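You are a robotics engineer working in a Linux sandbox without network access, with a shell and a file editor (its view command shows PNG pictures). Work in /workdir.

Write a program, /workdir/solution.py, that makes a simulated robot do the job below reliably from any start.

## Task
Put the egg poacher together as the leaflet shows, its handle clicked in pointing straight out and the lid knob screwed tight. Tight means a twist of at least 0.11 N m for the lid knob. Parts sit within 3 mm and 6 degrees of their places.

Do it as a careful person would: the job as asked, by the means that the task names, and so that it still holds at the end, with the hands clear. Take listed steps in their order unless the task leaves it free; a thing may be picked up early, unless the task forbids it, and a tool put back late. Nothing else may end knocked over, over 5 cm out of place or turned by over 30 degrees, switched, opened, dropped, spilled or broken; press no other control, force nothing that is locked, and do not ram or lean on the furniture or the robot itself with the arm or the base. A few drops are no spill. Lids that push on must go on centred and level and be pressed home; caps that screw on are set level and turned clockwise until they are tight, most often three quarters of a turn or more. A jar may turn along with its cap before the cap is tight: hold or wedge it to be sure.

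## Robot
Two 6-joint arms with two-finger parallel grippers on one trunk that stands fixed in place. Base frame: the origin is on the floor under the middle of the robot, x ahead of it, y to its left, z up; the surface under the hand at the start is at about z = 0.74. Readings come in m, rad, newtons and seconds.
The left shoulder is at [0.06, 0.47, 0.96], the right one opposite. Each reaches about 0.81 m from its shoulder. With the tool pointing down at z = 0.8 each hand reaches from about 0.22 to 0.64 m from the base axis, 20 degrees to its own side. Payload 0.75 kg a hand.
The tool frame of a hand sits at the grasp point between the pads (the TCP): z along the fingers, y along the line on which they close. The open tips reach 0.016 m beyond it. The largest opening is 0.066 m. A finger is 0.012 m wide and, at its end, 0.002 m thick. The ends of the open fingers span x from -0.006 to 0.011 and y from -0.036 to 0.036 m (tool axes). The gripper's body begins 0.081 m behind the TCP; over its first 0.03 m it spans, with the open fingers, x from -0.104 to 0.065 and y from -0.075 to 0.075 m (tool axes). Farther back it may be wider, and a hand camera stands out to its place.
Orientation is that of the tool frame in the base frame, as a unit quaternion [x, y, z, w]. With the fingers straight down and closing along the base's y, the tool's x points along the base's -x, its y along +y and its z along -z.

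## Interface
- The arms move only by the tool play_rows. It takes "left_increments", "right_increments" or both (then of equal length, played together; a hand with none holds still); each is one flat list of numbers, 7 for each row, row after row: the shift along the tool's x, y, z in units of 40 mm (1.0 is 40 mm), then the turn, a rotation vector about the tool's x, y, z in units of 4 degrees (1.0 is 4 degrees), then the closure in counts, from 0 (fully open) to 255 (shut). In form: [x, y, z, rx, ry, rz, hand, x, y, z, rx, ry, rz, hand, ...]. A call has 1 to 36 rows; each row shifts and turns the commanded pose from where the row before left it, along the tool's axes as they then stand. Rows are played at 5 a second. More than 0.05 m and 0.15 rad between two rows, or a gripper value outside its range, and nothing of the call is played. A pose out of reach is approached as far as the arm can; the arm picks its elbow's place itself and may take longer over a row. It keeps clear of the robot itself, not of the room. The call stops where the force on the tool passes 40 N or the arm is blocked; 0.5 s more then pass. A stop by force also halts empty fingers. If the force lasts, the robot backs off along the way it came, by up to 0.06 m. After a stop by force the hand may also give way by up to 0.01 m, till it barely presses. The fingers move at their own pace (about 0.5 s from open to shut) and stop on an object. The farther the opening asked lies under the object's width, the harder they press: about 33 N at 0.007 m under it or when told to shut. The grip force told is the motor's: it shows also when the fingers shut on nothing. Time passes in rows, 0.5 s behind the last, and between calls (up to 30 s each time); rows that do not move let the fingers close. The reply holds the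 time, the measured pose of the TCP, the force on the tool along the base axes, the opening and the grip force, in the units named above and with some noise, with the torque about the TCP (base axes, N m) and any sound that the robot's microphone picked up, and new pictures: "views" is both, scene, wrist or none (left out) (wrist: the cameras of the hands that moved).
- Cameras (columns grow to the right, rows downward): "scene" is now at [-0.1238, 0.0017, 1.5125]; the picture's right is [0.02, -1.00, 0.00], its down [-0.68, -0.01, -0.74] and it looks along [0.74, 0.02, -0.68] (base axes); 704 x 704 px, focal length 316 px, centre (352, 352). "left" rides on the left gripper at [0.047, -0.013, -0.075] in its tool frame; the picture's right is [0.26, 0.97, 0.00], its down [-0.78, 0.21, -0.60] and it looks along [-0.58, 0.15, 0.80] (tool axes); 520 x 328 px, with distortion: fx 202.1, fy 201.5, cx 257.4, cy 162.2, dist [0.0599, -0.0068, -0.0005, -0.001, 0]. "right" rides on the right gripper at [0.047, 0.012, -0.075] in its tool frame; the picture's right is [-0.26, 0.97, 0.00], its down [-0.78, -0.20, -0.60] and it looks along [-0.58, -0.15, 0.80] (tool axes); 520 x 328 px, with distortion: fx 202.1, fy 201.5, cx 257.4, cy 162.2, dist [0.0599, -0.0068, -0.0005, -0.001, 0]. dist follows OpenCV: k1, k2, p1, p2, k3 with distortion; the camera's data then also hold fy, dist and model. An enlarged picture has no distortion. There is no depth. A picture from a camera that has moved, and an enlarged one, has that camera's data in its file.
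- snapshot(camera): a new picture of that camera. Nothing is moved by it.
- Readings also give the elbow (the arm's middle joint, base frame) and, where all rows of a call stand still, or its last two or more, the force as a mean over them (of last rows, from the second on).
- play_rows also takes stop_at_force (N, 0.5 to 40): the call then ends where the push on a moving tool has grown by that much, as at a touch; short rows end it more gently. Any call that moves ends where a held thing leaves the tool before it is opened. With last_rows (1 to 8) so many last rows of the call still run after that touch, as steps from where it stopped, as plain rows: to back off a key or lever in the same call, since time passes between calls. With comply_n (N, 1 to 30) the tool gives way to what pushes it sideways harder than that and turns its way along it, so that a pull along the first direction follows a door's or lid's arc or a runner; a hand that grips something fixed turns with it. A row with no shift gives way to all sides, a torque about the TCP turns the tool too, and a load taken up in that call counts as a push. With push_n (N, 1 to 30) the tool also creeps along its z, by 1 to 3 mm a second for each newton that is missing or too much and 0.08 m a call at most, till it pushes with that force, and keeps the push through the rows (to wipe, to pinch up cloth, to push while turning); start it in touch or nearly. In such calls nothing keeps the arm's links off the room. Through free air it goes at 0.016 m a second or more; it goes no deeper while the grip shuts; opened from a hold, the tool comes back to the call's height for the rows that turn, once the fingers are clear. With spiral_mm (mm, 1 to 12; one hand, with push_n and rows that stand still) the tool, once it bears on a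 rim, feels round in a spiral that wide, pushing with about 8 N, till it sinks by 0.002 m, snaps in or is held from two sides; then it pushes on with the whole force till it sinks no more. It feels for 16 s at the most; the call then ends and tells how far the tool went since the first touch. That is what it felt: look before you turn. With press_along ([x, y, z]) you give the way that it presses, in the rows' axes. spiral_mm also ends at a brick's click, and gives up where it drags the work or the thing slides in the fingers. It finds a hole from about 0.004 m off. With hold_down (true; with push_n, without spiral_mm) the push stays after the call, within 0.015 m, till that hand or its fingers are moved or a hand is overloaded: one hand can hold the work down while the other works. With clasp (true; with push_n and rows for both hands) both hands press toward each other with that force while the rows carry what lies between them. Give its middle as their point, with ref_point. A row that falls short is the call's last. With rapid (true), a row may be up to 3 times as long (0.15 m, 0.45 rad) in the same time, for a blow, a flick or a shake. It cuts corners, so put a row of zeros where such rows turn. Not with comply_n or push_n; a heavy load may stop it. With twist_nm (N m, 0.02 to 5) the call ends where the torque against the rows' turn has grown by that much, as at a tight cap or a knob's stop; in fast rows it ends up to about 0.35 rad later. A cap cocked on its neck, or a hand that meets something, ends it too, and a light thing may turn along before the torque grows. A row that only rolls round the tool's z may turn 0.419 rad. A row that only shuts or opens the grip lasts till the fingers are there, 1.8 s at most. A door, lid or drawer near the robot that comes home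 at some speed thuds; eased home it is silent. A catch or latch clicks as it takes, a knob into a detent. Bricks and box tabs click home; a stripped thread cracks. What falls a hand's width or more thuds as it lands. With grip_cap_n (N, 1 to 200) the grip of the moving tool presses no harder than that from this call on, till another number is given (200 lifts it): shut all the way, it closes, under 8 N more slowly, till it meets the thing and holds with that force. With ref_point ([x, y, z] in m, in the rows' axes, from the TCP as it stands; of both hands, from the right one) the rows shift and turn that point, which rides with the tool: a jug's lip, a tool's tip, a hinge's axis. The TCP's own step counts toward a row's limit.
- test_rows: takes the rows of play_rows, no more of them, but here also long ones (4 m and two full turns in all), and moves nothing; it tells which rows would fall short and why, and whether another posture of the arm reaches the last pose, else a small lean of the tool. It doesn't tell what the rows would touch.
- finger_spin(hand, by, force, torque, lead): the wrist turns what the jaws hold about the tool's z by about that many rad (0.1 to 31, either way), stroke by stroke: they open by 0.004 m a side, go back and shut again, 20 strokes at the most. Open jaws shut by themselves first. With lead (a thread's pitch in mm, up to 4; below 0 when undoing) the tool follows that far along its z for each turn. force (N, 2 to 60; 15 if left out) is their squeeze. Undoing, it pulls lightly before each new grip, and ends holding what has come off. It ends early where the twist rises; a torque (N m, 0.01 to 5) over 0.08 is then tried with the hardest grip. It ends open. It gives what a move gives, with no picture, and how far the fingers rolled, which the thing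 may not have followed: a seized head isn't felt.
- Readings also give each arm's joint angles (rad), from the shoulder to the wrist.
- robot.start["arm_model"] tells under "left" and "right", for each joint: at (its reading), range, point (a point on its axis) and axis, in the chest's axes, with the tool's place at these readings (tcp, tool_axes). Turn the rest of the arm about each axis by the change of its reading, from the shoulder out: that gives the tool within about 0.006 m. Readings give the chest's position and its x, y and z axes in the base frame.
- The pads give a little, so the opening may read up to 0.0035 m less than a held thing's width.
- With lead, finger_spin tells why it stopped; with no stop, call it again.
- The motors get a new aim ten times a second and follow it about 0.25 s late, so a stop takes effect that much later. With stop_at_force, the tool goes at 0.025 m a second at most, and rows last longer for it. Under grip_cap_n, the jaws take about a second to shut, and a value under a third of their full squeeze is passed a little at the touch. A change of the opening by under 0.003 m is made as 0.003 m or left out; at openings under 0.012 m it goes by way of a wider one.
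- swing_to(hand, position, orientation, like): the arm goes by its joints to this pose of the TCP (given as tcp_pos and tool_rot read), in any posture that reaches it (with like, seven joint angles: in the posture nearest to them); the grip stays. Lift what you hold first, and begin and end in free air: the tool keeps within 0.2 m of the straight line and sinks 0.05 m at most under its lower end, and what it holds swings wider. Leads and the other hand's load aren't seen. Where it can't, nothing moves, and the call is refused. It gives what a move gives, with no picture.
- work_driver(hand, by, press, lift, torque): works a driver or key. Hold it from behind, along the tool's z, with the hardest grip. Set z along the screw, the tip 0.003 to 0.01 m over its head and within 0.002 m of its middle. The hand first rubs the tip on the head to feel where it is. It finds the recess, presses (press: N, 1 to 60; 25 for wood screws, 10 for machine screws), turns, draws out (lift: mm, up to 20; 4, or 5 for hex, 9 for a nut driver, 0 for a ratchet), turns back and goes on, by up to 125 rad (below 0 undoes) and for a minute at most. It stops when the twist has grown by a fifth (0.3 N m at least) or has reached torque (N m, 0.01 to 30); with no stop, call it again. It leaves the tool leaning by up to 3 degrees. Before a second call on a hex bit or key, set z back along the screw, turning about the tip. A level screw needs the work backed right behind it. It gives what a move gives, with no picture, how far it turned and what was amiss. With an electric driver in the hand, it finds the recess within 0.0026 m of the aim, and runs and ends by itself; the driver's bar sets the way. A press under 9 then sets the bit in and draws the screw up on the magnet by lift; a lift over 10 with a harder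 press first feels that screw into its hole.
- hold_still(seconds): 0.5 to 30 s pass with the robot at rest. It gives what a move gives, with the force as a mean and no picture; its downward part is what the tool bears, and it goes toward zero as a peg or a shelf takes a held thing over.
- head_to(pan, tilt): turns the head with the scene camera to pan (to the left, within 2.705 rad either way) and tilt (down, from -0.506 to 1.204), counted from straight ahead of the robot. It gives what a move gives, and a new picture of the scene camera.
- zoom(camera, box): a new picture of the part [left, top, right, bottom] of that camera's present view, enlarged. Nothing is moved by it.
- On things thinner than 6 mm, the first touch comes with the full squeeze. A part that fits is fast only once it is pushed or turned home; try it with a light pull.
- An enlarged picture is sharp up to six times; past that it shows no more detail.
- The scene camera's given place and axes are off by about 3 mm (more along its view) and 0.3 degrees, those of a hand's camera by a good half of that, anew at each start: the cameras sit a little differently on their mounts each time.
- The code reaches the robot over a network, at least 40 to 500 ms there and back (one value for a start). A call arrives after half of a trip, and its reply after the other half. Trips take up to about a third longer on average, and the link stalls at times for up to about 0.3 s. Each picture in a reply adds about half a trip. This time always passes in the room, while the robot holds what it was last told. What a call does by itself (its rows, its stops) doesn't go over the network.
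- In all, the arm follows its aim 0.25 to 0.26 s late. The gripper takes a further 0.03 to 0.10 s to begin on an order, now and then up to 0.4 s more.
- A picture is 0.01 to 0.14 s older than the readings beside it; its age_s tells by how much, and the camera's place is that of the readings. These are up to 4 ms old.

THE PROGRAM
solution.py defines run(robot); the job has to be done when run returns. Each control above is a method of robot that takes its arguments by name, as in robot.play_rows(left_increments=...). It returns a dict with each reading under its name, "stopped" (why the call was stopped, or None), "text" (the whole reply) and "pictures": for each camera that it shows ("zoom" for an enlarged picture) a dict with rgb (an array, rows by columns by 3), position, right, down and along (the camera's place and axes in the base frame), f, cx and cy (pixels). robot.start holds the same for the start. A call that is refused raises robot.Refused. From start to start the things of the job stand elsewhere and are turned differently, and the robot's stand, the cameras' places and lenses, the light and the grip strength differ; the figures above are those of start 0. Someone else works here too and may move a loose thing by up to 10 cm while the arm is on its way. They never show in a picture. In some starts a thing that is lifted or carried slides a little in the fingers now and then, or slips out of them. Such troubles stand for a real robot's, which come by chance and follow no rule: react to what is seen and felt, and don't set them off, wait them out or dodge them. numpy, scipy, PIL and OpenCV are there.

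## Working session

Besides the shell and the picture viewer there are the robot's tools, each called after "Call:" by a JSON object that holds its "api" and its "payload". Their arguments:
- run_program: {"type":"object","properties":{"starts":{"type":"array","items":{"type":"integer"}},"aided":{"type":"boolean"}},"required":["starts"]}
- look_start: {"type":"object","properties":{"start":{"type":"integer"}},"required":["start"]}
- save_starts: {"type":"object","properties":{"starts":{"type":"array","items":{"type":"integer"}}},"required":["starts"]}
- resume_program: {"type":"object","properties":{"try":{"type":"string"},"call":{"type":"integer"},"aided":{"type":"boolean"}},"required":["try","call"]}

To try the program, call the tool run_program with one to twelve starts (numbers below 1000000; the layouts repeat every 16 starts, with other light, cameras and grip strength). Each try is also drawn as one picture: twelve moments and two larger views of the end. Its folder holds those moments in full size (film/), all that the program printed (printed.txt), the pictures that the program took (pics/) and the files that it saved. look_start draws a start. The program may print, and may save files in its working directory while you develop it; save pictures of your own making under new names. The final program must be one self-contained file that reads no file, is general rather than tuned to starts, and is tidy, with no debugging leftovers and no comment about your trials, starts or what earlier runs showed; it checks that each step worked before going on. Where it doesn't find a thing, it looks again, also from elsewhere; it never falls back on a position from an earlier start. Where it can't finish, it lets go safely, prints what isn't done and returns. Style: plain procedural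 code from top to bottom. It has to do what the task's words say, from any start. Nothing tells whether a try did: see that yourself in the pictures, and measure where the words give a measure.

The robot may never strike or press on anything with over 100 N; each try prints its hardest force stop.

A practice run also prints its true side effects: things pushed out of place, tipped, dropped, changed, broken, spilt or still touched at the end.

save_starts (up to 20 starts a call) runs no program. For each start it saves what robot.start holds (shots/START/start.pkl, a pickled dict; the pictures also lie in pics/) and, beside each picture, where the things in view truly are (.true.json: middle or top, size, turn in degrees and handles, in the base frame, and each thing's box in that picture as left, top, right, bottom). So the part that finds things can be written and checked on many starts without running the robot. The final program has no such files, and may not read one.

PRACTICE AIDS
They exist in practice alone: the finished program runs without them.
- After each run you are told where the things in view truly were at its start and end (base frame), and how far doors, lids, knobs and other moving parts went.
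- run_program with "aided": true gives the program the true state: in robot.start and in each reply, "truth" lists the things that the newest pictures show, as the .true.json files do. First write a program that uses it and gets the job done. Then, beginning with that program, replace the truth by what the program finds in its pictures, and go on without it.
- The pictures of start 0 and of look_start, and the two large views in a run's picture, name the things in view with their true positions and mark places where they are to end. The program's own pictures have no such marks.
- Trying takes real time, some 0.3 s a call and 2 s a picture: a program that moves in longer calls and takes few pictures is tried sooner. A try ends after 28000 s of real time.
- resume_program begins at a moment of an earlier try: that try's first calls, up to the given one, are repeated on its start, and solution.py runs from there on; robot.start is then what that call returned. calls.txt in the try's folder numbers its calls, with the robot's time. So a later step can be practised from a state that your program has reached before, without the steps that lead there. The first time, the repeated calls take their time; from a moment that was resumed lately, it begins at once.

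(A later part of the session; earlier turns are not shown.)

```bash
cd /workdir && cat src/e_arms.py src/f_plans.py
```

```text
# ---------------------------------------------------------------- the arms

DOWN = spin(180, [0, 1, 0])
REACH = 0.592
OPEN = 66 * MM
PADS = np.array([4, 0, 10]) * MM
PARKED = {"left": frame([0.22, 0.55, 1.05]) @ DOWN, "right": frame([0.22, -0.58, 1.05]) @ DOWN}


class Mishap(Exception):
    """A step has not gone as it should."""


def act(job, control, **arguments):
    job.now = getattr(job.robot, control)(**arguments)
    return job.now


def read_pose(job, hand):
    return frame(job.now[hand + "_tcp_pos"], Rotation.from_quat(job.now[hand + "_tool_rot"]).as_rotvec())


def arm_of(hand, T):
    """From the shoulder to the wrist, for one or many poses of the tool."""
    return T[..., :3, 3] - 0.2 * T[..., :3, 2] - SHOULDER[hand]


def bearing(hand, T):
    arm = arm_of(hand, T)
    return np.degrees(np.arctan2(arm[..., 1], arm[..., 0]))


def roll_of(hand, T):
    """About how far the wrist's last joint is turned, in degrees."""
    return wrap(bearing(hand, T) - yaw_of(T @ DOWN))


def lean_axes(hand, T):
    """The two axes round which the hand leans from where it is read: the wrist's hinge and the forearm."""
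    arm = arm_of(hand, T)
    out, length = heading(bearing(hand, T)), np.linalg.norm(arm)
    slope = np.arcsin(arm[2] / length) - np.arccos(min(length / 0.606, 1))
    return np.c_[np.cross(UP, out), np.cos(slope) * out + np.sin(slope) * UP]


def true_pose(job, hand, read):
    return moved(read, turn=lean_axes(hand, read) @ job.lean[hand])


def tool(job, hand):
    return true_pose(job, hand, read_pose(job, hand))


def within_reach(hand, T):
    """A pose of the tool, leant outward as far as the arm needs to get there."""
    for _ in range(80):
        if np.linalg.norm(arm_of(hand, T)) <= REACH:
            break
        T = moved(T, turn=np.radians(0.5) * unit(np.cross(T[:3, 2], arm_of(hand, T))))
    return T


def to_read(job, hand, T):
    """What the readings say when the tool truly is at T."""
    return within_reach(hand, moved(T, turn=-lean_axes(hand, T) @ job.lean[hand]))


def play(job, hand, steps, **options):
    """Plays steps (shift and turn in the tool's axes) with the hand's present grip."""
    grip = round(255 * (1 - job.opening[hand] / OPEN))
    rows = [[*step[:3] / 0.04, *np.degrees(step[3:]) / 4, grip] for step in np.array(steps, float)]
    for first in range(0, len(rows), 36):
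        flat = [float(value) for row in rows[first:first + 36] for value in row]
        if act(job, "play_rows", views="none", **{hand + "_increments": flat}, **options)["stopped"]:
            return job.now["stopped"]
    return None


def follow(job, hand, goals, pace=25 * MM):
    """Moves the tool from where it is along straight lines through some poses."""
    at, steps = read_pose(job, hand), []
    for goal in goals:
        start, end = at, to_read(job, hand, goal)
        twist = yaw_of(within(start, end))
        unwound = roll_of(hand, end) - roll_of(hand, start) - wrap(bearing(hand, end) - bearing(hand, start))
        twist += 360 * round((unwound - twist) / 360)
        swing = gap(np.eye(4), within(start, end) @ spin(-twist))[3:]
        shift = end[:3, 3] - start[:3, 3]
        count = 1 + int(max(np.linalg.norm(shift) / pace, np.hypot(np.linalg.norm(swing), np.radians(twist)) / 0.11))
        for share in np.arange(1, count + 1) / count:
            T = moved(start @ frame(rotvec=share * swing) @ spin(share * twist), share * shift)
            steps.append(gap(np.eye(4), within(at, T)))
            at = T
    stopped = play(job, hand, steps + [np.zeros(6)])
    if stopped:
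        raise Mishap(f"the {hand} hand was stopped: {stopped}")


def set_fingers(job, hand, opening):
    job.opening[hand] = min(opening, OPEN)
    play(job, hand, np.zeros((4, 6)))
    return job.now[hand + "_opening"]


def rise(job, hand, height):
    follow(job, hand, [moved(tool(job, hand), height * UP)], 12 * MM)


def lower(job, hand, goal, way=UP, close=0.6 * MM):
    """Comes down onto a pose along a line in shrinking steps, each of which puts right what the soft joints have
    left aside. Gives up where something bears the tool. Tells how far short of the pose it ends."""
    lag, height = 0.0, gap(goal, tool(job, hand))[:3] @ way
    for _ in range(12):
        error = gap(to_read(job, hand, goal), read_pose(job, hand))
        aside = np.linalg.norm(error[:3] - height * way) + 0.04 * np.linalg.norm(error[3:])
        if height < close and aside < 1.5 * close or lag > 22 * MM:
            break
        left = 0.4 * height if height > 2.5 * MM or aside > 1.5 * close else 0.0
        follow(job, hand, [moved(goal, max(left, 0) * way)], 10 * MM)
        asked, before, height = height - left, height, gap(goal, tool(job, hand))[:3] @ way
        lag = 0.0 if before - height > 0.5 * asked else lag + asked - (before - height)
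    return height


def posts_at(part, T):
    """The room that a part takes up at a pose, as upright posts (x, y, top, r) in the base frame."""
    tops, feet = carry(T, part.posts[:, :3]), carry(T, part.posts[:, :3] * [1, 1, 0])
    top = np.maximum(tops[:, 2], feet[:, 2]) + part.posts[:, 3] * np.sin(np.radians(tilt_of(T)))
    return np.c_[(tops + feet)[:, :2] / 2, top, part.posts[:, 3]]


def posts_round(job, *but):
    """The posts of everything on the table but some parts."""
    return np.vstack([posts_at(BOARD, job.board)]
                     + [posts_at(PARTS[name], T) for name, T in job.places.items() if name not in but])


def travel(job, hand, goal, pace=25 * MM):
    """Takes the tool, and what it holds, up, across and down to a pose, just clear of all that stands on the way."""
    here, name = tool(job, hand), job.held[hand]
    load = np.vstack([FINGERTIPS.points] + ([carry(job.grasp[hand], PARTS[name].points)] if name else []))
    hang = max(-(load @ T[2, :3]).min() for T in (here, goal))
    posts, line = posts_round(job, name), np.linspace(here[:2, 3], goal[:2, 3], 20)
    apart = np.linalg.norm(posts[:, None, :2] - line, axis=2).min(1) - posts[:, 3]
    level = posts[apart < 0.06 + np.linalg.norm(load, axis=1).max(), 2].max(initial=BOARD_TOP) + hang + 30 * MM
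    follow(job, hand, [moved(T, max(level - T[2, 3], 0) * UP) for T in (here, goal)] + [goal], pace)


def park(job, hand):
    if np.linalg.norm(gap(tool(job, hand), PARKED[hand])[:3]) > 0.04:
        here = tool(job, hand)
        follow(job, hand, [moved(here, max(0.95 - here[2, 3], 0) * UP), PARKED[hand]], 35 * MM)


# ---------------------------------------------------------------- the hands' cameras

def camera_frame(pic):
    axes = np.c_[pic["right"], pic["down"], pic["along"]]
    return frame(pic["position"], Rotation.from_matrix(axes).as_rotvec())


def measure_mount(job, hand, pic):
    """Notes where the camera is said to sit on the hand, and where the open fingertips in its picture show it to."""
    pic, read = prepare(pic), read_pose(job, hand)
    job.mount_told[hand] = within(read, camera_frame(pic))
    tips = locate(pic, FINGERTIPS, [read], 4 * MM, loose(2, 0.15, 0.15))
    job.mount[hand] = within(tips.pose if tips.score > FAIR else read, camera_frame(pic))


def place_camera(job, hand, pic):
    pic["tool"] = true_pose(job, hand, pic["read"])
    pic["right"], pic["down"], pic["along"], pic["position"] = (pic["tool"] @ job.mount[hand])[:3].T


def hand_picture(job, hand):
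    """A picture from a hand's camera, with the camera's and the tool's true poses, and the fingers left out."""
    pic = prepare(job.robot.snapshot(camera=hand)["pictures"][hand])
    pic["read"] = camera_frame(pic) @ np.linalg.inv(job.mount_told[hand])
    place_camera(job, hand, pic)
    for side in (1, -1):
        corners = (np.array(FINGER_HULL) * MM + [0, job.now[hand + "_opening"] / 2, 0]) * [1, side, 1]
        blot(pic, pic["free"], carry(pic["tool"], np.vstack([np.linspace(a, b, 8) for a in corners for b in corners])))
    return pic


def learn_lean(job, hand, pic, fit, known, doubt):
    """Corrects the hand's lean by how a part of known tilt (within doubt, in rad) shows in its picture."""
    axes = lean_axes(hand, pic["read"])[:2]
    spread = job.lean_spread[hand] + np.radians(0.4) ** 2 * np.eye(2)
    gain = spread @ axes.T @ np.linalg.inv(axes @ spread @ axes.T + 4 * fit.spread[3:5, 3:5] + doubt ** 2 * np.eye(2))
    job.lean[hand] = job.lean[hand] + gain @ np.cross(fit.pose[:3, 2], known[:3, 2])[:2]
    job.lean_spread[hand] = spread - gain @ axes @ spread
    seen = within(pic["tool"], fit.pose)
    place_camera(job, hand, pic)
    return pic["tool"] @ seen


def put(job, name, T):
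    """Notes a part's place; all that is assembled goes along with it."""
    if name == "pan" or name in job.seated:
        pan = T @ np.linalg.inv(job.seated.get(name, np.eye(4)))
        job.places.update({"pan": pan, **{other: pan @ seat for other, seat in job.seated.items()}})
    job.places[name] = T


def sight(job, hand, name):
    """Measures a part's place with a hand's camera, which also tells how the hand leans."""
    part, known, covers, pic = PARTS[name], job.places[name], covers_of(job, name), hand_picture(job, hand)
    level, unsure = tilt_of(known) < 0.5, job.lean_spread[hand].trace() > np.radians(2) ** 2
    leans = np.radians(grid(3.5, 3.5, 3.5).reshape(-1, 3)) if unsure else np.zeros((1, 3))
    guesses = [moved(moved(pic["tool"], turn=lean) @ within(pic["tool"], known), up * MM * UP)
               for lean in leans for up in (-8, -4, 0, 4, 8)]
    spread = loose(8, 3 if unsure or not level else 1.5, 4, 4)
    fit = locate(pic, part, guesses, 20 * MM, spread, covers, 16 if unsure else 7)
    if part.radius < 50 * MM:
        fit = best_turn(pic, part, fit, spread, covers)
    if fit.score < 0.42:
        raise Mishap(f"the {name} is not where it was")
    T = fit.pose
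    if part is not HANDLE and part is not KNOB:
        T = learn_lean(job, hand, pic, fit, known, (0.25 if level else 1.5) * MM / part.radius)
    if level:
        T = levelled(refine(pic, part, T, levelled(T), loose(3, 0.15, 3), covers, (3, 2, 2)).pose)
    put(job, name, T)


def sight_load(job, hand):
    """Measures how the held part sits in the fingers. The pads square it up, so it can mainly pivot and slide."""
    name, pic = job.held[hand], hand_picture(job, hand)
    axes, T = pic["tool"][:3, :3], pic["tool"] @ job.grasp[hand]
    pads = carry(pic["tool"], PADS)
    mapping = np.block([[axes, np.cross(axes.T, T[:3, 3] - pads).T], [np.zeros((3, 3)), axes]])
    spread = mapping @ np.diag(np.r_[np.array([2, 0.5, 2]) * MM, np.radians([0.7, 2.5, 1.5])] ** 2) @ mapping.T
    fit = refine(pic, PARTS[name], T, T, spread)
    if fit.score < SURE:
        slid = [pic["tool"] @ frame(PADS + down * MM * UP) @ spin(pivot, [0, 1, 0]) @ frame(-PADS) @ job.grasp[hand]
                for down in (-3, 0, 3, 6) for pivot in range(-30, 31, 5)]
        other = locate(pic, PARTS[name], slid, 4 * MM, spread)
        fit = other if other.score > fit.score + 0.05 else fit
    if fit.score < 0.35:
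        raise Mishap(f"the {name} does not show in the {hand} hand")
    job.grasp[hand] = within(pic["tool"], fit.pose)


# ---------------------------------------------------------------- choosing grips and places

HANDLE_SEAT = frame(np.array([117.3, 0, 22.6]) * MM)
GRIPPER = np.array([(x, y, z) for z, xs, ys in [(16, (-2, 10), (0, 2)), (6, (-4, 12), (0, 6)), (-4, (-5, 13), (0, 10)),
                                                (-14, (-7, 4, 15), (0, 14)), (-28, (-12, 3, 18), (0, 20)),
                                                (-42, (-17, 2, 21), (0, 26)), (-81, (-104, -50, 10, 65), (-10, 42))]
                    for x in xs for y in ys]) * MM
HARD = 25


def grips(name):
    """The ways to take a part: the tool's poses in the part's frame, the part's width there and each way's cost."""
    part, tilts = PARTS[name], range(-10, 46, 5)
    if part is PAN:
        ways = [(100 * heading(a) + 53 * UP, a + turn, tilt, 3, 0)
                for a in range(30, 331, 10) for turn in (90, -90) for tilt in range(0, 31, 10)]
    elif part is HANDLE:
        ways = [((2, 0, 21.5), 180, tilt, 21.4, 0) for tilt in range(-30, 31, 10)]
    elif part is CUP:
        ways = [((28.8, 0, 36.5), a, tilt, 3.2 if a % 180 else 16, 0 if a % 180 else 3)
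                for a in (0, 90, 180, 270) for tilt in range(-30, 31, 5)]
    elif part is KNOB:
        ways = [((0, 0, 17), a, tilt, 40.6, 0) for a in range(15, 360, 30) for tilt in (-60, -45, -30, -15, 0, 15, 30)]
    else:
        height, width = (20, 18) if part is INSERT else (47.5, 27.6)
        ways = [((0, 0, height), a, tilt, width, 0) for a in range(0, 360, 15) for tilt in tilts]
    poses = [frame(np.array(point) * MM) @ spin(turn) @ spin(-tilt, [0, 1, 0]) @ DOWN @ frame(-PADS)
             for point, turn, tilt, _, _ in ways]
    return np.array(poses), np.array([way[3] for way in ways]) * MM, np.array([way[4] for way in ways])


def strain(job, hand, poses, openings, posts):
    """How awkward each pose of the tool is: too far, too near, leaning, twisted or close to things."""
    arm = arm_of(hand, poses) + 35 * MM * UP
    far = np.linalg.norm(arm, axis=-1) + 0.2 * job.lean[hand][0]
    cost = (np.maximum(far - 0.582, 0) / (7 * MM)) ** 2 + (np.maximum(0.2 - np.hypot(*arm.T[:2]).T, 0) / 0.01) ** 2
    roll = np.abs(roll_of(hand, poses))
    cost += ((180 - tilt_of(poses)) / 20) ** 2 + (roll / 150) ** 2 + (np.maximum(roll - 150, 0) / 3) ** 2
    for side in (1, -1):
        hull = (GRIPPER + np.asarray(openings)[..., None, None] * [0, 0.5, 0]) * [1, side, 1]
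        points = hull @ np.swapaxes(poses[..., :3, :3], -1, -2) + poses[..., None, :3, 3]
        clear = points[..., 2] - surface_under(job, points)
        for x, y, top, radius in posts:
            beside = np.hypot(points[..., 0] - x, points[..., 1] - y) - radius
            clear = np.minimum(clear, np.maximum(beside, points[..., 2] - top))
        cost += (np.maximum(6 * MM - clear.min(-1), 0) / (1.5 * MM)) ** 2
    return cost


def seats(job, name):
    """The poses in which a part is assembled as the leaflet shows, all equally good."""
    pan = job.places["pan"]
    if name == "handle":
        return np.array([pan @ HANDLE_SEAT])
    if name == "insert":
        return np.array([pan @ frame(42.5 * MM * UP) @ spin(a) for a in range(0, 360, 90)])
    if name in CUPS:
        holes = [job.places["insert"] @ spin(a) @ frame([52 * MM, 0, -22 * MM]) for a in range(45, 360, 90)]
        filled = [job.places[cup][:3, 3] for cup in CUPS if cup in job.seated and cup != name]
        return np.array([T for T in holes if all(np.linalg.norm(T[:3, 3] - point) > 0.03 for point in filled)])
    base = pan @ frame(51 * MM * UP) if name == "lid" else job.places["lid"] @ frame(54 * MM * UP)
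    return np.array([base @ spin(a) for a in range(0, 360, 15)])


def obstacles(job, name, T):
    """The posts that the fingers must keep off when a part is at T. Over the pan, the pan itself is not one."""
    over_pan = "pan" in job.places and np.linalg.norm((T - job.places["pan"])[:2, 3]) < 0.125
    return posts_round(job, name, *(["pan", *job.seated] if over_pan else []))


def choose_grip(job, hand, name, goals, upright=False):
    """The easiest way for a hand to take a part to one of the goals: its cost, the tool's pose in the part's frame,
    the part's width in the fingers and the goal. Upright asks for the tool to be along the part's axis."""
    poses, widths, costs = grips(name)
    here, openings = job.places[name], widths + 14 * MM
    costs = costs + strain(job, hand, here @ poses, openings, obstacles(job, name, here))
    costs = costs + upright * 100 * (180 - tilt_of(poses))
    best = np.argsort(costs)[:40]
    ends = strain(job, hand, goals[:, None] @ poses[best], openings[best], obstacles(job, name, goals[0]))
    turning = (wrap(yaw_of(goals) - yaw_of(here)) / 120) ** 2
    total = costs[best] + ends + turning[:, None]
    goal, way = np.unravel_index(total.argmin(), total.shape)
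    return SimpleNamespace(cost=total.min(), pose=poses[best[way]], width=widths[best[way]], goal=goals[goal])


def room(own, shifts, posts):
    """The least distance in plan between some posts, moved by each of the shifts, and other posts."""
    apart = own[:, None, :2] + shifts[:, None, None, :2] - posts[:, :2]
    return (np.linalg.norm(apart, axis=-1) - own[:, None, 3] - posts[:, 3]).min((1, 2))


def from_shoulder(hand, points):
    return np.linalg.norm((points - SHOULDER[hand])[..., :2], axis=-1)


def cheapest(job, name, cost, room_to):
    """The best of some choices, and the small parts that are in its way. room_to gives each choice's distance to
    the posts of a thing; a small part in the way adds to the cost, and anything else rules the choice out."""
    cost = cost + 1000 * (room_to("rests", posts_at(BOARD, job.board)) < 8 * MM)
    crowding = {}
    for other, T in job.places.items():
        if other != name and not (name == "pan" and other in job.seated):
            space = room_to(other, posts_at(PARTS[other], T))
            if PARTS[other].radius < 50 * MM and other not in job.seated and PARTS[name].radius > 50 * MM:
                crowding[other] = space < 20 * MM
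                cost = cost + 5 * crowding[other]
            else:
                cost = cost + (np.maximum((14 if name == "pan" else 30) * MM - space, 0) / (2 * MM)) ** 2
    best = cost.argmin()
    return best, [other for other in crowding if crowding[other][best]]


def work_spot(job):
    """Where on the board the right hand can work on the pan from above: the pan's pose there, the small parts to
    be cleared away first, and the room to be kept free for it."""
    pan = job.places["pan"]
    shifts = grid(0.25, 0.25, 4 * MM).reshape(-1, 3)
    shifts = shifts[(inside_board(job, pan[:3, 3] + shifts) > 72 * MM) & (from_shoulder("right", pan[:3, 3] + shifts) < 0.56)]
    body, handle = posts_at(PAN, pan), posts_at(HANDLE, pan @ HANDLE_SEAT)

    def room_to(other, posts):
        way = np.min([room(body, share * shifts, posts) for share in (0.25, 0.5, 0.75, 1)], axis=0)
        return way if other in ("rests", "handle") else np.minimum(way, room(handle, shifts, posts))

    cost = (np.maximum(from_shoulder("right", pan[:3, 3] + shifts) - 0.495, 0) / 0.012) ** 2
    best, crowd = cheapest(job, "pan", cost + 20 * np.linalg.norm(shifts, axis=1), room_to)
    shift = np.r_[shifts[best], 0]
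    return moved(pan, shifts[best]), crowd, np.vstack([body + share * shift for share in (0, 0.5, 1)] + [handle + shift])


def free_spot(job, hand, name, kept_free=()):
    """Where a hand can stand a part within the right hand's reach: the part's poses there and the small parts to be
    cleared away first."""
    part, here = PARTS[name], carry(job.places[name], PARTS[name].middle)
    big = part.radius > 50 * MM
    spots = (WORK_AREA + grid(0.24, 0.55, 8 * MM)).reshape(-1, 3)
    edge = inside_board(job, spots)
    spots = spots[((edge > (45 if big else 30) * MM) | (edge < -part.radius - 10 * MM)) & (spots[:, 0] > 0.23 + part.radius)]
    own = np.array([[0, 0, 0, part.radius]])
    easy, scale = (0.58, 0.04) if big else (0.52, 0.015)
    cost = 8 * np.linalg.norm(spots - here, axis=1)
    for arm in {hand, "right"}:
        far = from_shoulder(arm, spots)
        cost += (np.maximum(far - easy, 0) / scale) ** 2 + (np.maximum(0.28 - far, 0) / 0.01) ** 2
    if len(kept_free):
        cost += (np.maximum(32 * MM - room(own, spots, kept_free), 0) / (2 * MM)) ** 2
    best, crowd = cheapest(job, name, cost, lambda other, posts: room(own, spots, posts))
    level = float(surface_under(job, spots[best]))
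    return np.array([resting(part, spin(a), spots[best], level) for a in range(0, 360, 15)]), crowd
```

```bash
cd /workdir && cat dv.py t3.py t6.py lib.py mont.py; ls runs/008_start0 runs/004_start0 runs/006_start0; cat shots/0/*/000_scene.true.json 2>/dev/null | head -c 3000; ls shots/0 shots/0/*
```

```text
from main import *
import pickle,time
from mont import mont
np.set_printoptions(precision=3,suppress=True,linewidth=200)
def load(f): return pickle.load(open(f,'rb'))
def getpic(f): return prepare(load(f)['pic'])
def show(T): return f"p {np.round(T[:3,3]*1000,1)} yaw {yaw_of(T):.1f} tilt {tilt_of(T):.1f} axis {np.round(np.degrees(T[:2,2]),1)}"
def over(pic,items,s=1,covers=(),crop=None,text=None):
    im=np.ascontiguousarray(pic['rgb'][:,:,::-1])
    im=cv2.resize(im,None,fx=s,fy=s,interpolation=cv2.INTER_CUBIC) if s!=1 else im.copy()
    allp=[]
    for k,(part,T) in enumerate(items):
        P,u,n=outline(pic,part,T,covers)
        ok=usable(pic,u); allp.append(u)
        for v,o in zip(u,ok):
            if abs(v).max()<2000: cv2.circle(im,tuple(int(round(((x+.5)*s-.5)*16)) for x in v),12,[(0,255,0),(255,255,0),(255,0,255)][k%3] if o else (0,0,255),-1,cv2.LINE_AA,4)
    if crop and sum(map(len,allp)):
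        u=np.vstack(allp)*s; lo=np.maximum(u.min(0)-crop,0).astype(int); hi=(u.max(0)+crop).astype(int)
        if lo[0]<im.shape[1]-5 and lo[1]<im.shape[0]-5 and hi.min()>5: im=im[lo[1]:hi[1],lo[0]:hi[0]].copy()
    if text: cv2.putText(im,text,(3,13),0,0.45,(0,0,0),3); cv2.putText(im,text,(3,13),0,0.45,(0,255,0),1)
    return im
def shapefit(make,x0,free,pics,poses,iters=(6,4,3,2,2,1.5,1.5),sps=None,covers=None,sig=3):
    x=dict(x0); poses=list(poses); pri=list(poses); nf=len(free)
    for reach in iters:
        part=make(x); N=nf+6*len(pics); rows=[]
        alts=[make({**x,k:x[k]+1e-3}) for k in free]
        for al in alts: al.solid=al.solid*0; al.boxes=al.boxes[:0]
        for i,(pic,T) in enumerate(zip(pics,poses)):
            P,u,n=outline(pic,part,T,covers[i] if covers else ()); ok=usable(pic,u); P,u,n=P[ok],u[ok],n[ok]
            off,cl=edge_offsets(pic,u,n,reach); J=np.zeros((len(P),N)); eye=carry(np.linalg.inv(T),pic['position'])
            for j,al in enumerate(alts):
                Q,_=edges_seen(al,eye); d,k=cKDTree(Q).query(P)
                J[:,j]=((project(pic,carry(T,Q[k]))-u)*n).sum(1)/1e-3*(d<2e-5)
            for j,d in enumerate(1e-5*np.eye(6)): J[:,nf+6*i+j]=((project(pic,carry(moved(T,d[:3],d[3:]),P))-u)*n).sum(1)/1e-5
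            rows.append((J,off,cl))
        J,off,cl=(np.concatenate(v) for v in zip(*rows))
        H=np.diag(np.r_[np.ones(nf)/sig**2,np.tile(1/np.r_[[.01]*3,np.radians([3,3,10])]**2,len(pics))])
        for i,sp in enumerate(sps or []):
            if sp is not None: H[nf+6*i:nf+6*i+6,nf+6*i:nf+6*i+6]=np.linalg.inv(sp)
        g=np.r_[[x0[k]-x[k] for k in free],np.concatenate([gap(a,b) for a,b in zip(poses,pri)])]
        st=np.zeros(N)
        for _ in range(5):
            w=cl**2/(1+((off-J@st)/(.3*reach))**2)**2
            A=J.T@(J*w[:,None])+H; st=np.linalg.solve(A,J.T@(w*off)+H@g)
        for j,k in enumerate(free): x[k]+=st[j]
        poses=[moved(T,st[nf+6*i:nf+6*i+3],st[nf+6*i+3:nf+6*i+6]) for i,T in enumerate(poses)]
    sd=np.sqrt(np.diag(np.linalg.inv(A)))
    print({k:f'{x[k]:.2f}±{sd[j]:.2f}' for j,k in enumerate(free)})
    return x,poses
def toolpose(r,h):
    return frame(r[h+'_tcp_pos'],Rotation.from_quat(r[h+'_tool_rot']).as_rotvec())
def mask_fingers(pic,tool,opening):
    for side in (1,-1):
        c=(np.array(FINGER_HULL)*MM+[0,opening/2,0])*[1,side,1]
        blot(pic,pic['free'],carry(tool,np.vstack([np.linspace(a,b,8) for a in c for b in c])))
from dv import *
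import glob,sys
class Fake:
    def __init__(s,st):
        s.pics=[load(f)['pic'] for f in glob.glob(f'runs/007_start{st}/*.pkl') if 'scene' not in f]; s.scene=load(f'runs/007_start{st}/scene.pkl')['pic']; s.over=load(f'runs/007_start{st}/over.pkl')['pic']
    def zoom(s,camera,box):
        c=np.array([(box[0]+box[2])/2,(box[1]+box[3])/2]); sc=s.scene
        ray=unit(sc['along']+(c[0]-sc['cx'])/sc['f']*np.array(sc['right'])+(c[1]-sc['cy'])/sc['f']*np.array(sc['down']))
        P=sc['position']+ray
        best=min([p for p in s.pics if p['f']>1000],key=lambda p:np.abs(project(p,P)-352).max())
        if np.abs(project(best,P)-352).max()>170: best=s.over
        return {'pictures':{'zoom':best}}
out=[]
for s in map(int,sys.argv[1:]):
    rb=Fake(s); job=SimpleNamespace(robot=rb,scene=rb.scene,places={}); tr=load(f'runs/007_start{s}/scene.pkl')['truth']
    ov=prepare(rb.over); b=find_board(ov); job.board=b.pose; print(s,'board',round(b.score,2),show(b.pose))
    import main
    ex=main.examine
    def ex2(*a):
        f=ex(*a); sc.append(round(float(f.score),2)); return f
    main.examine=ex2
    for name in ('pan','insert','lid','handle',*CUPS,'knob'):
        t0=time.time(); sc=[]; ok=find(job,ov,name)
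        if not ok: print('  ',name,'NOT FOUND',sc); continue
        T=job.places[name]; part=PARTS[name]; m=carry(T,part.middle)
        c=[t for t in tr if t['name'].endswith(name.split()[0])]
        e=''
        if c:
            t=min(c,key=lambda t:np.linalg.norm(t['centre']-m)); e=f"err {((m-t['centre'])*1000).round()} yaw {wrap(yaw_of(T)-t['yaw'],part.period or 1e-9):.0f} tilt {tilt_of(T):.0f}/{t['tilt']}"
        if name not in CUPS or sc[0]<.8: print('  ',name,sc,e,f'{time.time()-t0:.1f}s')
        if name in('lid',): out.append(cv2.resize(over(close_up(job,name,T),[(part,T)],2,crop=20),(390,300)))
    main.examine=ex
mont(out,'pics/m.png',4)
from dv import *
import json,glob
# plan-only simulation from the true layouts
def layout(s):
    P={}; k=0; ts={}
    for f in glob.glob(f'shots/{s}/pics/*.true.json'):
        d=json.load(open(f)); d=d if isinstance(d,list) else d.get('things',d)
        for t in d: ts[(t['name'],tuple(t['centre']))]=t
    for t in ts.values():
        n=t['name'].split()[-1]
        if n=='cup': k+=1; n=f'cup {k}'
        if n in PARTS and n!='pan': P[n]=resting(PARTS[n],spin(t['yaw']),t['centre'],t['centre'][2]-t['size'][2]/2)
    h=carry(P['handle'],HANDLE.middle); b=np.array([h[0]+.125,h[1]+.268,.752]); P['pan']=frame(b+[.04,.045,0])@spin(-90)
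    return frame(b),P
if __name__=='__main__':
  for s in range(16):
    board,P=layout(s); t0=time.time()
    job=SimpleNamespace(board=board,places=P,seated={},lean={'left':np.zeros(2),'right':np.zeros(2)}); log=[]
    def shift(n,keep=()):
        best=None
        for h in('right','left'):
            G,cr=free_spot(job,h,n,keep); g=choose_grip(job,h,n,G)
            if best is None or g.cost<best[1].cost: best=(h,g,cr)
        h,g,cr=best
        if cr: return shift(cr[0],posts_at(PARTS[n],g.goal))
        log.append(f"{n[0]+n[-1]}>{h[0]}({g.goal[0,3]:.2f},{g.goal[1,3]:.2f})c{g.cost:.0f}"); P[n]=g.goal
    for _ in range(6):
        T,cr,keep=work_spot(job)
        if not cr: break
        shift(cr[0],keep)
    g=choose_grip(job,'right','pan',T[None]); log.append(f"PAN({T[0,3]:.3f},{T[1,3]:.3f})r{from_shoulder('right',T[:3,3]):.3f}c{g.cost:.0f}"); P['pan']=T
    for st in ('handle','insert',*['cup']*4,'lid','knob'):
        for _ in range(5):
            gs={n:choose_grip(job,'right',n,seats(job,n),n=='knob') for n in P if n.startswith(st) and n not in job.seated}
            if not gs: break
            n=min(gs,key=lambda n:gs[n].cost); g=gs[n]
            if g.cost<HARD:
                P[n]=g.goal; job.seated[n]=within(P['pan'],g.goal); log.append(f"{n[0]+n[-1]}:{g.cost:.0f}/t{180-tilt_of(g.pose):.0f}"+('T' if abs(g.width-.016)<1e-4 else '')); break
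            shift(n)
    print(s,' '.join(log),f'{time.time()-t0:.0f}s')
import numpy as np, pickle, os, sys
from scipy.spatial.transform import Rotation as Rot
np.set_printoptions(precision=4,suppress=True,linewidth=200)
SH={'left':np.array([0.06,0.47,0.96]),'right':np.array([0.06,-0.47,0.96])}
def pose(r,h): return np.array(r[h+'_tcp_pos']), Rot.from_quat(r[h+'_tool_rot'])
def down(yaw,tilt=0,az=None):
    R=Rot.from_euler('z',yaw,degrees=True)*Rot.from_quat([0,1,0,0])
    az=np.radians(yaw if az is None else az)
    return Rot.from_rotvec(np.radians(tilt)*np.array([np.sin(az),-np.cos(az),0]))*R
def wrist_dist(h,p,R): return np.linalg.norm(np.array(p)-0.2*R.apply([0,0,1])-SH[h])
def azim(h,p): return np.degrees(np.arctan2(p[1]-SH[h][1],p[0]-SH[h][0]))
def auto(h,p,yaw,lim=0.585):
    for t in range(0,70):
        R=down(yaw,t,azim(h,p))
        if wrist_dist(h,p,R)<lim: return R
    raise ValueError
def rows(p0,R0,p1,R1,g,step=0.03,astep=0.12,n=None,tail=0):
    rv=(R0.inv()*R1).as_rotvec()
    n=n or max(1,int(np.ceil(max(np.linalg.norm(p1-p0)/step,np.linalg.norm(rv)/astep))))
    out=[]
    for i in range(n):
        Ri=R0*Rot.from_rotvec(rv*i/n)
        out+=list(Ri.inv().apply((p1-p0)/n)/0.04)+list(np.degrees(rv/n)/4)+[g]
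    out+=[0,0,0,0,0,0,g]*tail
    return [float(v) for v in out]
class Bot:
    def __init__(s,robot):
        s.robot=robot; s.r=robot.start
        s.cmd={h:pose(s.r,h) for h in SH}; s.g={h:0 for h in SH}; s.log=[]
    def go(s,h,p=None,R=None,g=None,step=0.03,astep=0.12,n=None,tail=0,**k):
        p=s.cmd[h][0] if p is None else np.array(p,float)
        R=s.cmd[h][1] if R is None else R
        if g is not None: s.g[h]=g
        k.setdefault('views','none')
        r=s.r=s.robot.play_rows(**{h+'_increments':rows(*s.cmd[h],p,R,s.g[h],step,astep,n,tail)},**k)
        s.cmd[h]=(p,R)
        q,Q=pose(r,h)
        extra=[l for l in r['text'].split('\n') if not l.startswith(('left','right','chest','head','time'))]
        print(h,'t',r['time'],'to',p,'err mm',((q-p)*1000).round(1),'deg',np.degrees((Q*R.inv()).as_rotvec()).round(1),r['stopped'],'F',r[h+'_ft_force'],'op',r[h+'_opening'],extra)
        return r
    def keep(s,r,name):
        pickle.dump({'r':{k:v for k,v in s.r.items() if k!='pictures'},'pic':list(r['pictures'].values())[0],'truth':r.get('truth'),'cmd':{h:(c[0],c[1].as_quat()) for h,c in s.cmd.items()}},open(name+'.pkl','wb'))
    def snap(s,cam,name=None):
        r=s.robot.snapshot(camera=cam)
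        if name: s.keep(r,name)
        return r['pictures'][cam]
    def zoom(s,cam,box,name=None):
        r=s.robot.zoom(camera=cam,box=[float(b) for b in box])
        if name: s.keep(r,name)
        return r['pictures']['zoom']
def proj(c,P):
    d=np.asarray(P,float)-c['position']
    z=d@c['along']; x=d@c['right']/z; y=d@c['down']/z
    if 'dist' in c:
        k1,k2,p1,p2,k3=c['dist']; r2=x*x+y*y; f=1+k1*r2+k2*r2*r2
        x,y=x*f+2*p1*x*y+p2*(r2+2*x*x), y*f+p1*(r2+2*y*y)+2*p2*x*y
    return np.stack([c['cx']+c['f']*x,c['cy']+c.get('fy',c['f'])*y],-1)
import sys,cv2,numpy as np,os
def mont(files,out,cols=3,w=None):
    ims=[cv2.imread(f) if isinstance(f,str) else f for f in files]
    H=max(i.shape[0] for i in ims);W=max(i.shape[1] for i in ims)
    if w: 
        ims=[cv2.resize(i,None,fx=w/i.shape[1],fy=w/i.shape[1],interpolation=cv2.INTER_AREA) for i in ims]
        H=max(i.shape[0] for i in ims);W=max(i.shape[1] for i in ims)
    rows=(len(ims)+cols-1)//cols
    o=np.zeros((rows*H,cols*W,3),np.uint8)
    for k,i in enumerate(ims):
        y,x=k//cols*H,k%cols*W
        o[y:y+i.shape[0],x:x+i.shape[1]]=i
        if isinstance(files[k],str): cv2.putText(o,os.path.basename(files[k])[:-4],(x+3,y+13),0,0.45,(0,255,0),1)
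    cv2.imwrite(out,o)
if __name__=='__main__':
    mont(sys.argv[4:],sys.argv[1],int(sys.argv[2]),int(sys.argv[3]) or None)
runs/004_start0:
calls.txt
film
film.png
glass_poacher_lid5.pkl
hover.pkl
lid_knob6.pkl
low.pkl
low_s.pkl
pan_handle7.pkl
pics
poacher_insert0.pkl
poacher_pan9.pkl
poaching_cup1.pkl
poaching_cup2.pkl
poaching_cup3.pkl
poaching_cup4.pkl
printed.txt
pulled_s.pkl
scene.pkl
shut_s.pkl
solution.py

runs/006_start0:
calls.txt
cup_a.pkl
cup_a_w.pkl
cup_b.pkl
cup_b_w.pkl
film
film.png
handle_a.pkl
handle_a_w.pkl
handle_b.pkl
handle_b_w.pkl
knob_a.pkl
knob_a_w.pkl
knob_b.pkl
knob_b_w.pkl
lid_a.pkl
lid_a_w.pkl
lid_b.pkl
lid_b_w.pkl
lid_c.pkl
lid_c_w.pkl
lug_a.pkl
lug_a_w.pkl
lug_b.pkl
lug_b_w.pkl
pics
post_a.pkl
post_a_w.pkl
post_b.pkl
post_b_w.pkl
printed.txt
solution.py

runs/008_start0:
calls.txt
film
film.png
log.pkl
pics
printed.txt
solution.py
{"time_s": 0.0, "things": [{"name": "poacher insert", "centre": [0.562, 0.318, 0.766], "size": [0.194, 0.194, 0.029], "yaw": -122.0, "tilt": 7, "foot_top_z": [0.736, 0.795], "box": [225, 361, 286, 406]}, {"name": "poaching cup", "centre": [0.426, 0.056, 0.774], "size": [0.063, 0.063, 0.044], "yaw": 170.0, "tilt": 0, "foot_top_z": [0.752, 0.796], "box": [323, 404, 345, 424]}, {"name": "poaching cup", "centre": [0.325, 0.166, 0.762], "size": [0.063, 0.063, 0.044], "yaw": 41.0, "tilt": 0, "foot_top_z": [0.74, 0.784], "box": [278, 434, 302, 458]}, {"name": "poaching cup", "centre": [0.33, -0.002, 0.762], "size": [0.063, 0.063, 0.044], "yaw": 60.0, "tilt": 0, "foot_top_z": [0.74, 0.784], "box": [342, 435, 366, 458]}, {"name": "poaching cup", "centre": [0.403, -0.134, 0.774], "size": [0.063, 0.063, 0.044], "yaw": -114.0, "tilt": 0, "foot_top_z": [0.752, 0.796], "box": [390, 412, 414, 432]}, {"name": "glass poacher lid",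 "centre": [0.683, -0.492, 0.782], "size": [0.205, 0.205, 0.066], "yaw": -144.0, "tilt": 6, "foot_top_z": [0.736, 0.828], "box": [475, 340, 529, 380]}, {"name": "lid knob", "centre": [0.373, -0.246, 0.757], "size": [0.042, 0.042, 0.028], "yaw": -115.0, "tilt": 59, "foot_top_z": [0.727, 0.788], "box": [435, 428, 451, 445]}, {"name": "pan handle", "centre": [0.425, -0.388, 0.775], "size": [0.157, 0.028, 0.032], "yaw": -90.0, "tilt": 0, "foot_top_z": [0.759, 0.791], "box": [463, 411, 521, 422]}, {"name": "beech pastry board", "centre": [0.55, -0.12, 0.756], "size": [0.86, 0.32, 0.032], "yaw": -90.0, "tilt": 0, "foot_top_z": [0.74, 0.772], "box": [245, 352, 549, 436]}, {"name": "poacher pan", "centre": [0.59, -0.088, 0.781], "size": [0.231, 0.205, 0.058], "yaw": -90.0, "tilt": 0, "foot_top_z": [0.752, 0.81], "box": [346, 344, 419, 399]}]}shots/0/start.pkl

shots/0:
pics
start.pkl

shots/0/pics:
000_left.json
000_left.png
000_left.true.json
000_right.json
000_right.png
000_right.true.json
000_scene.json
000_scene.png
000_scene.true.json
```

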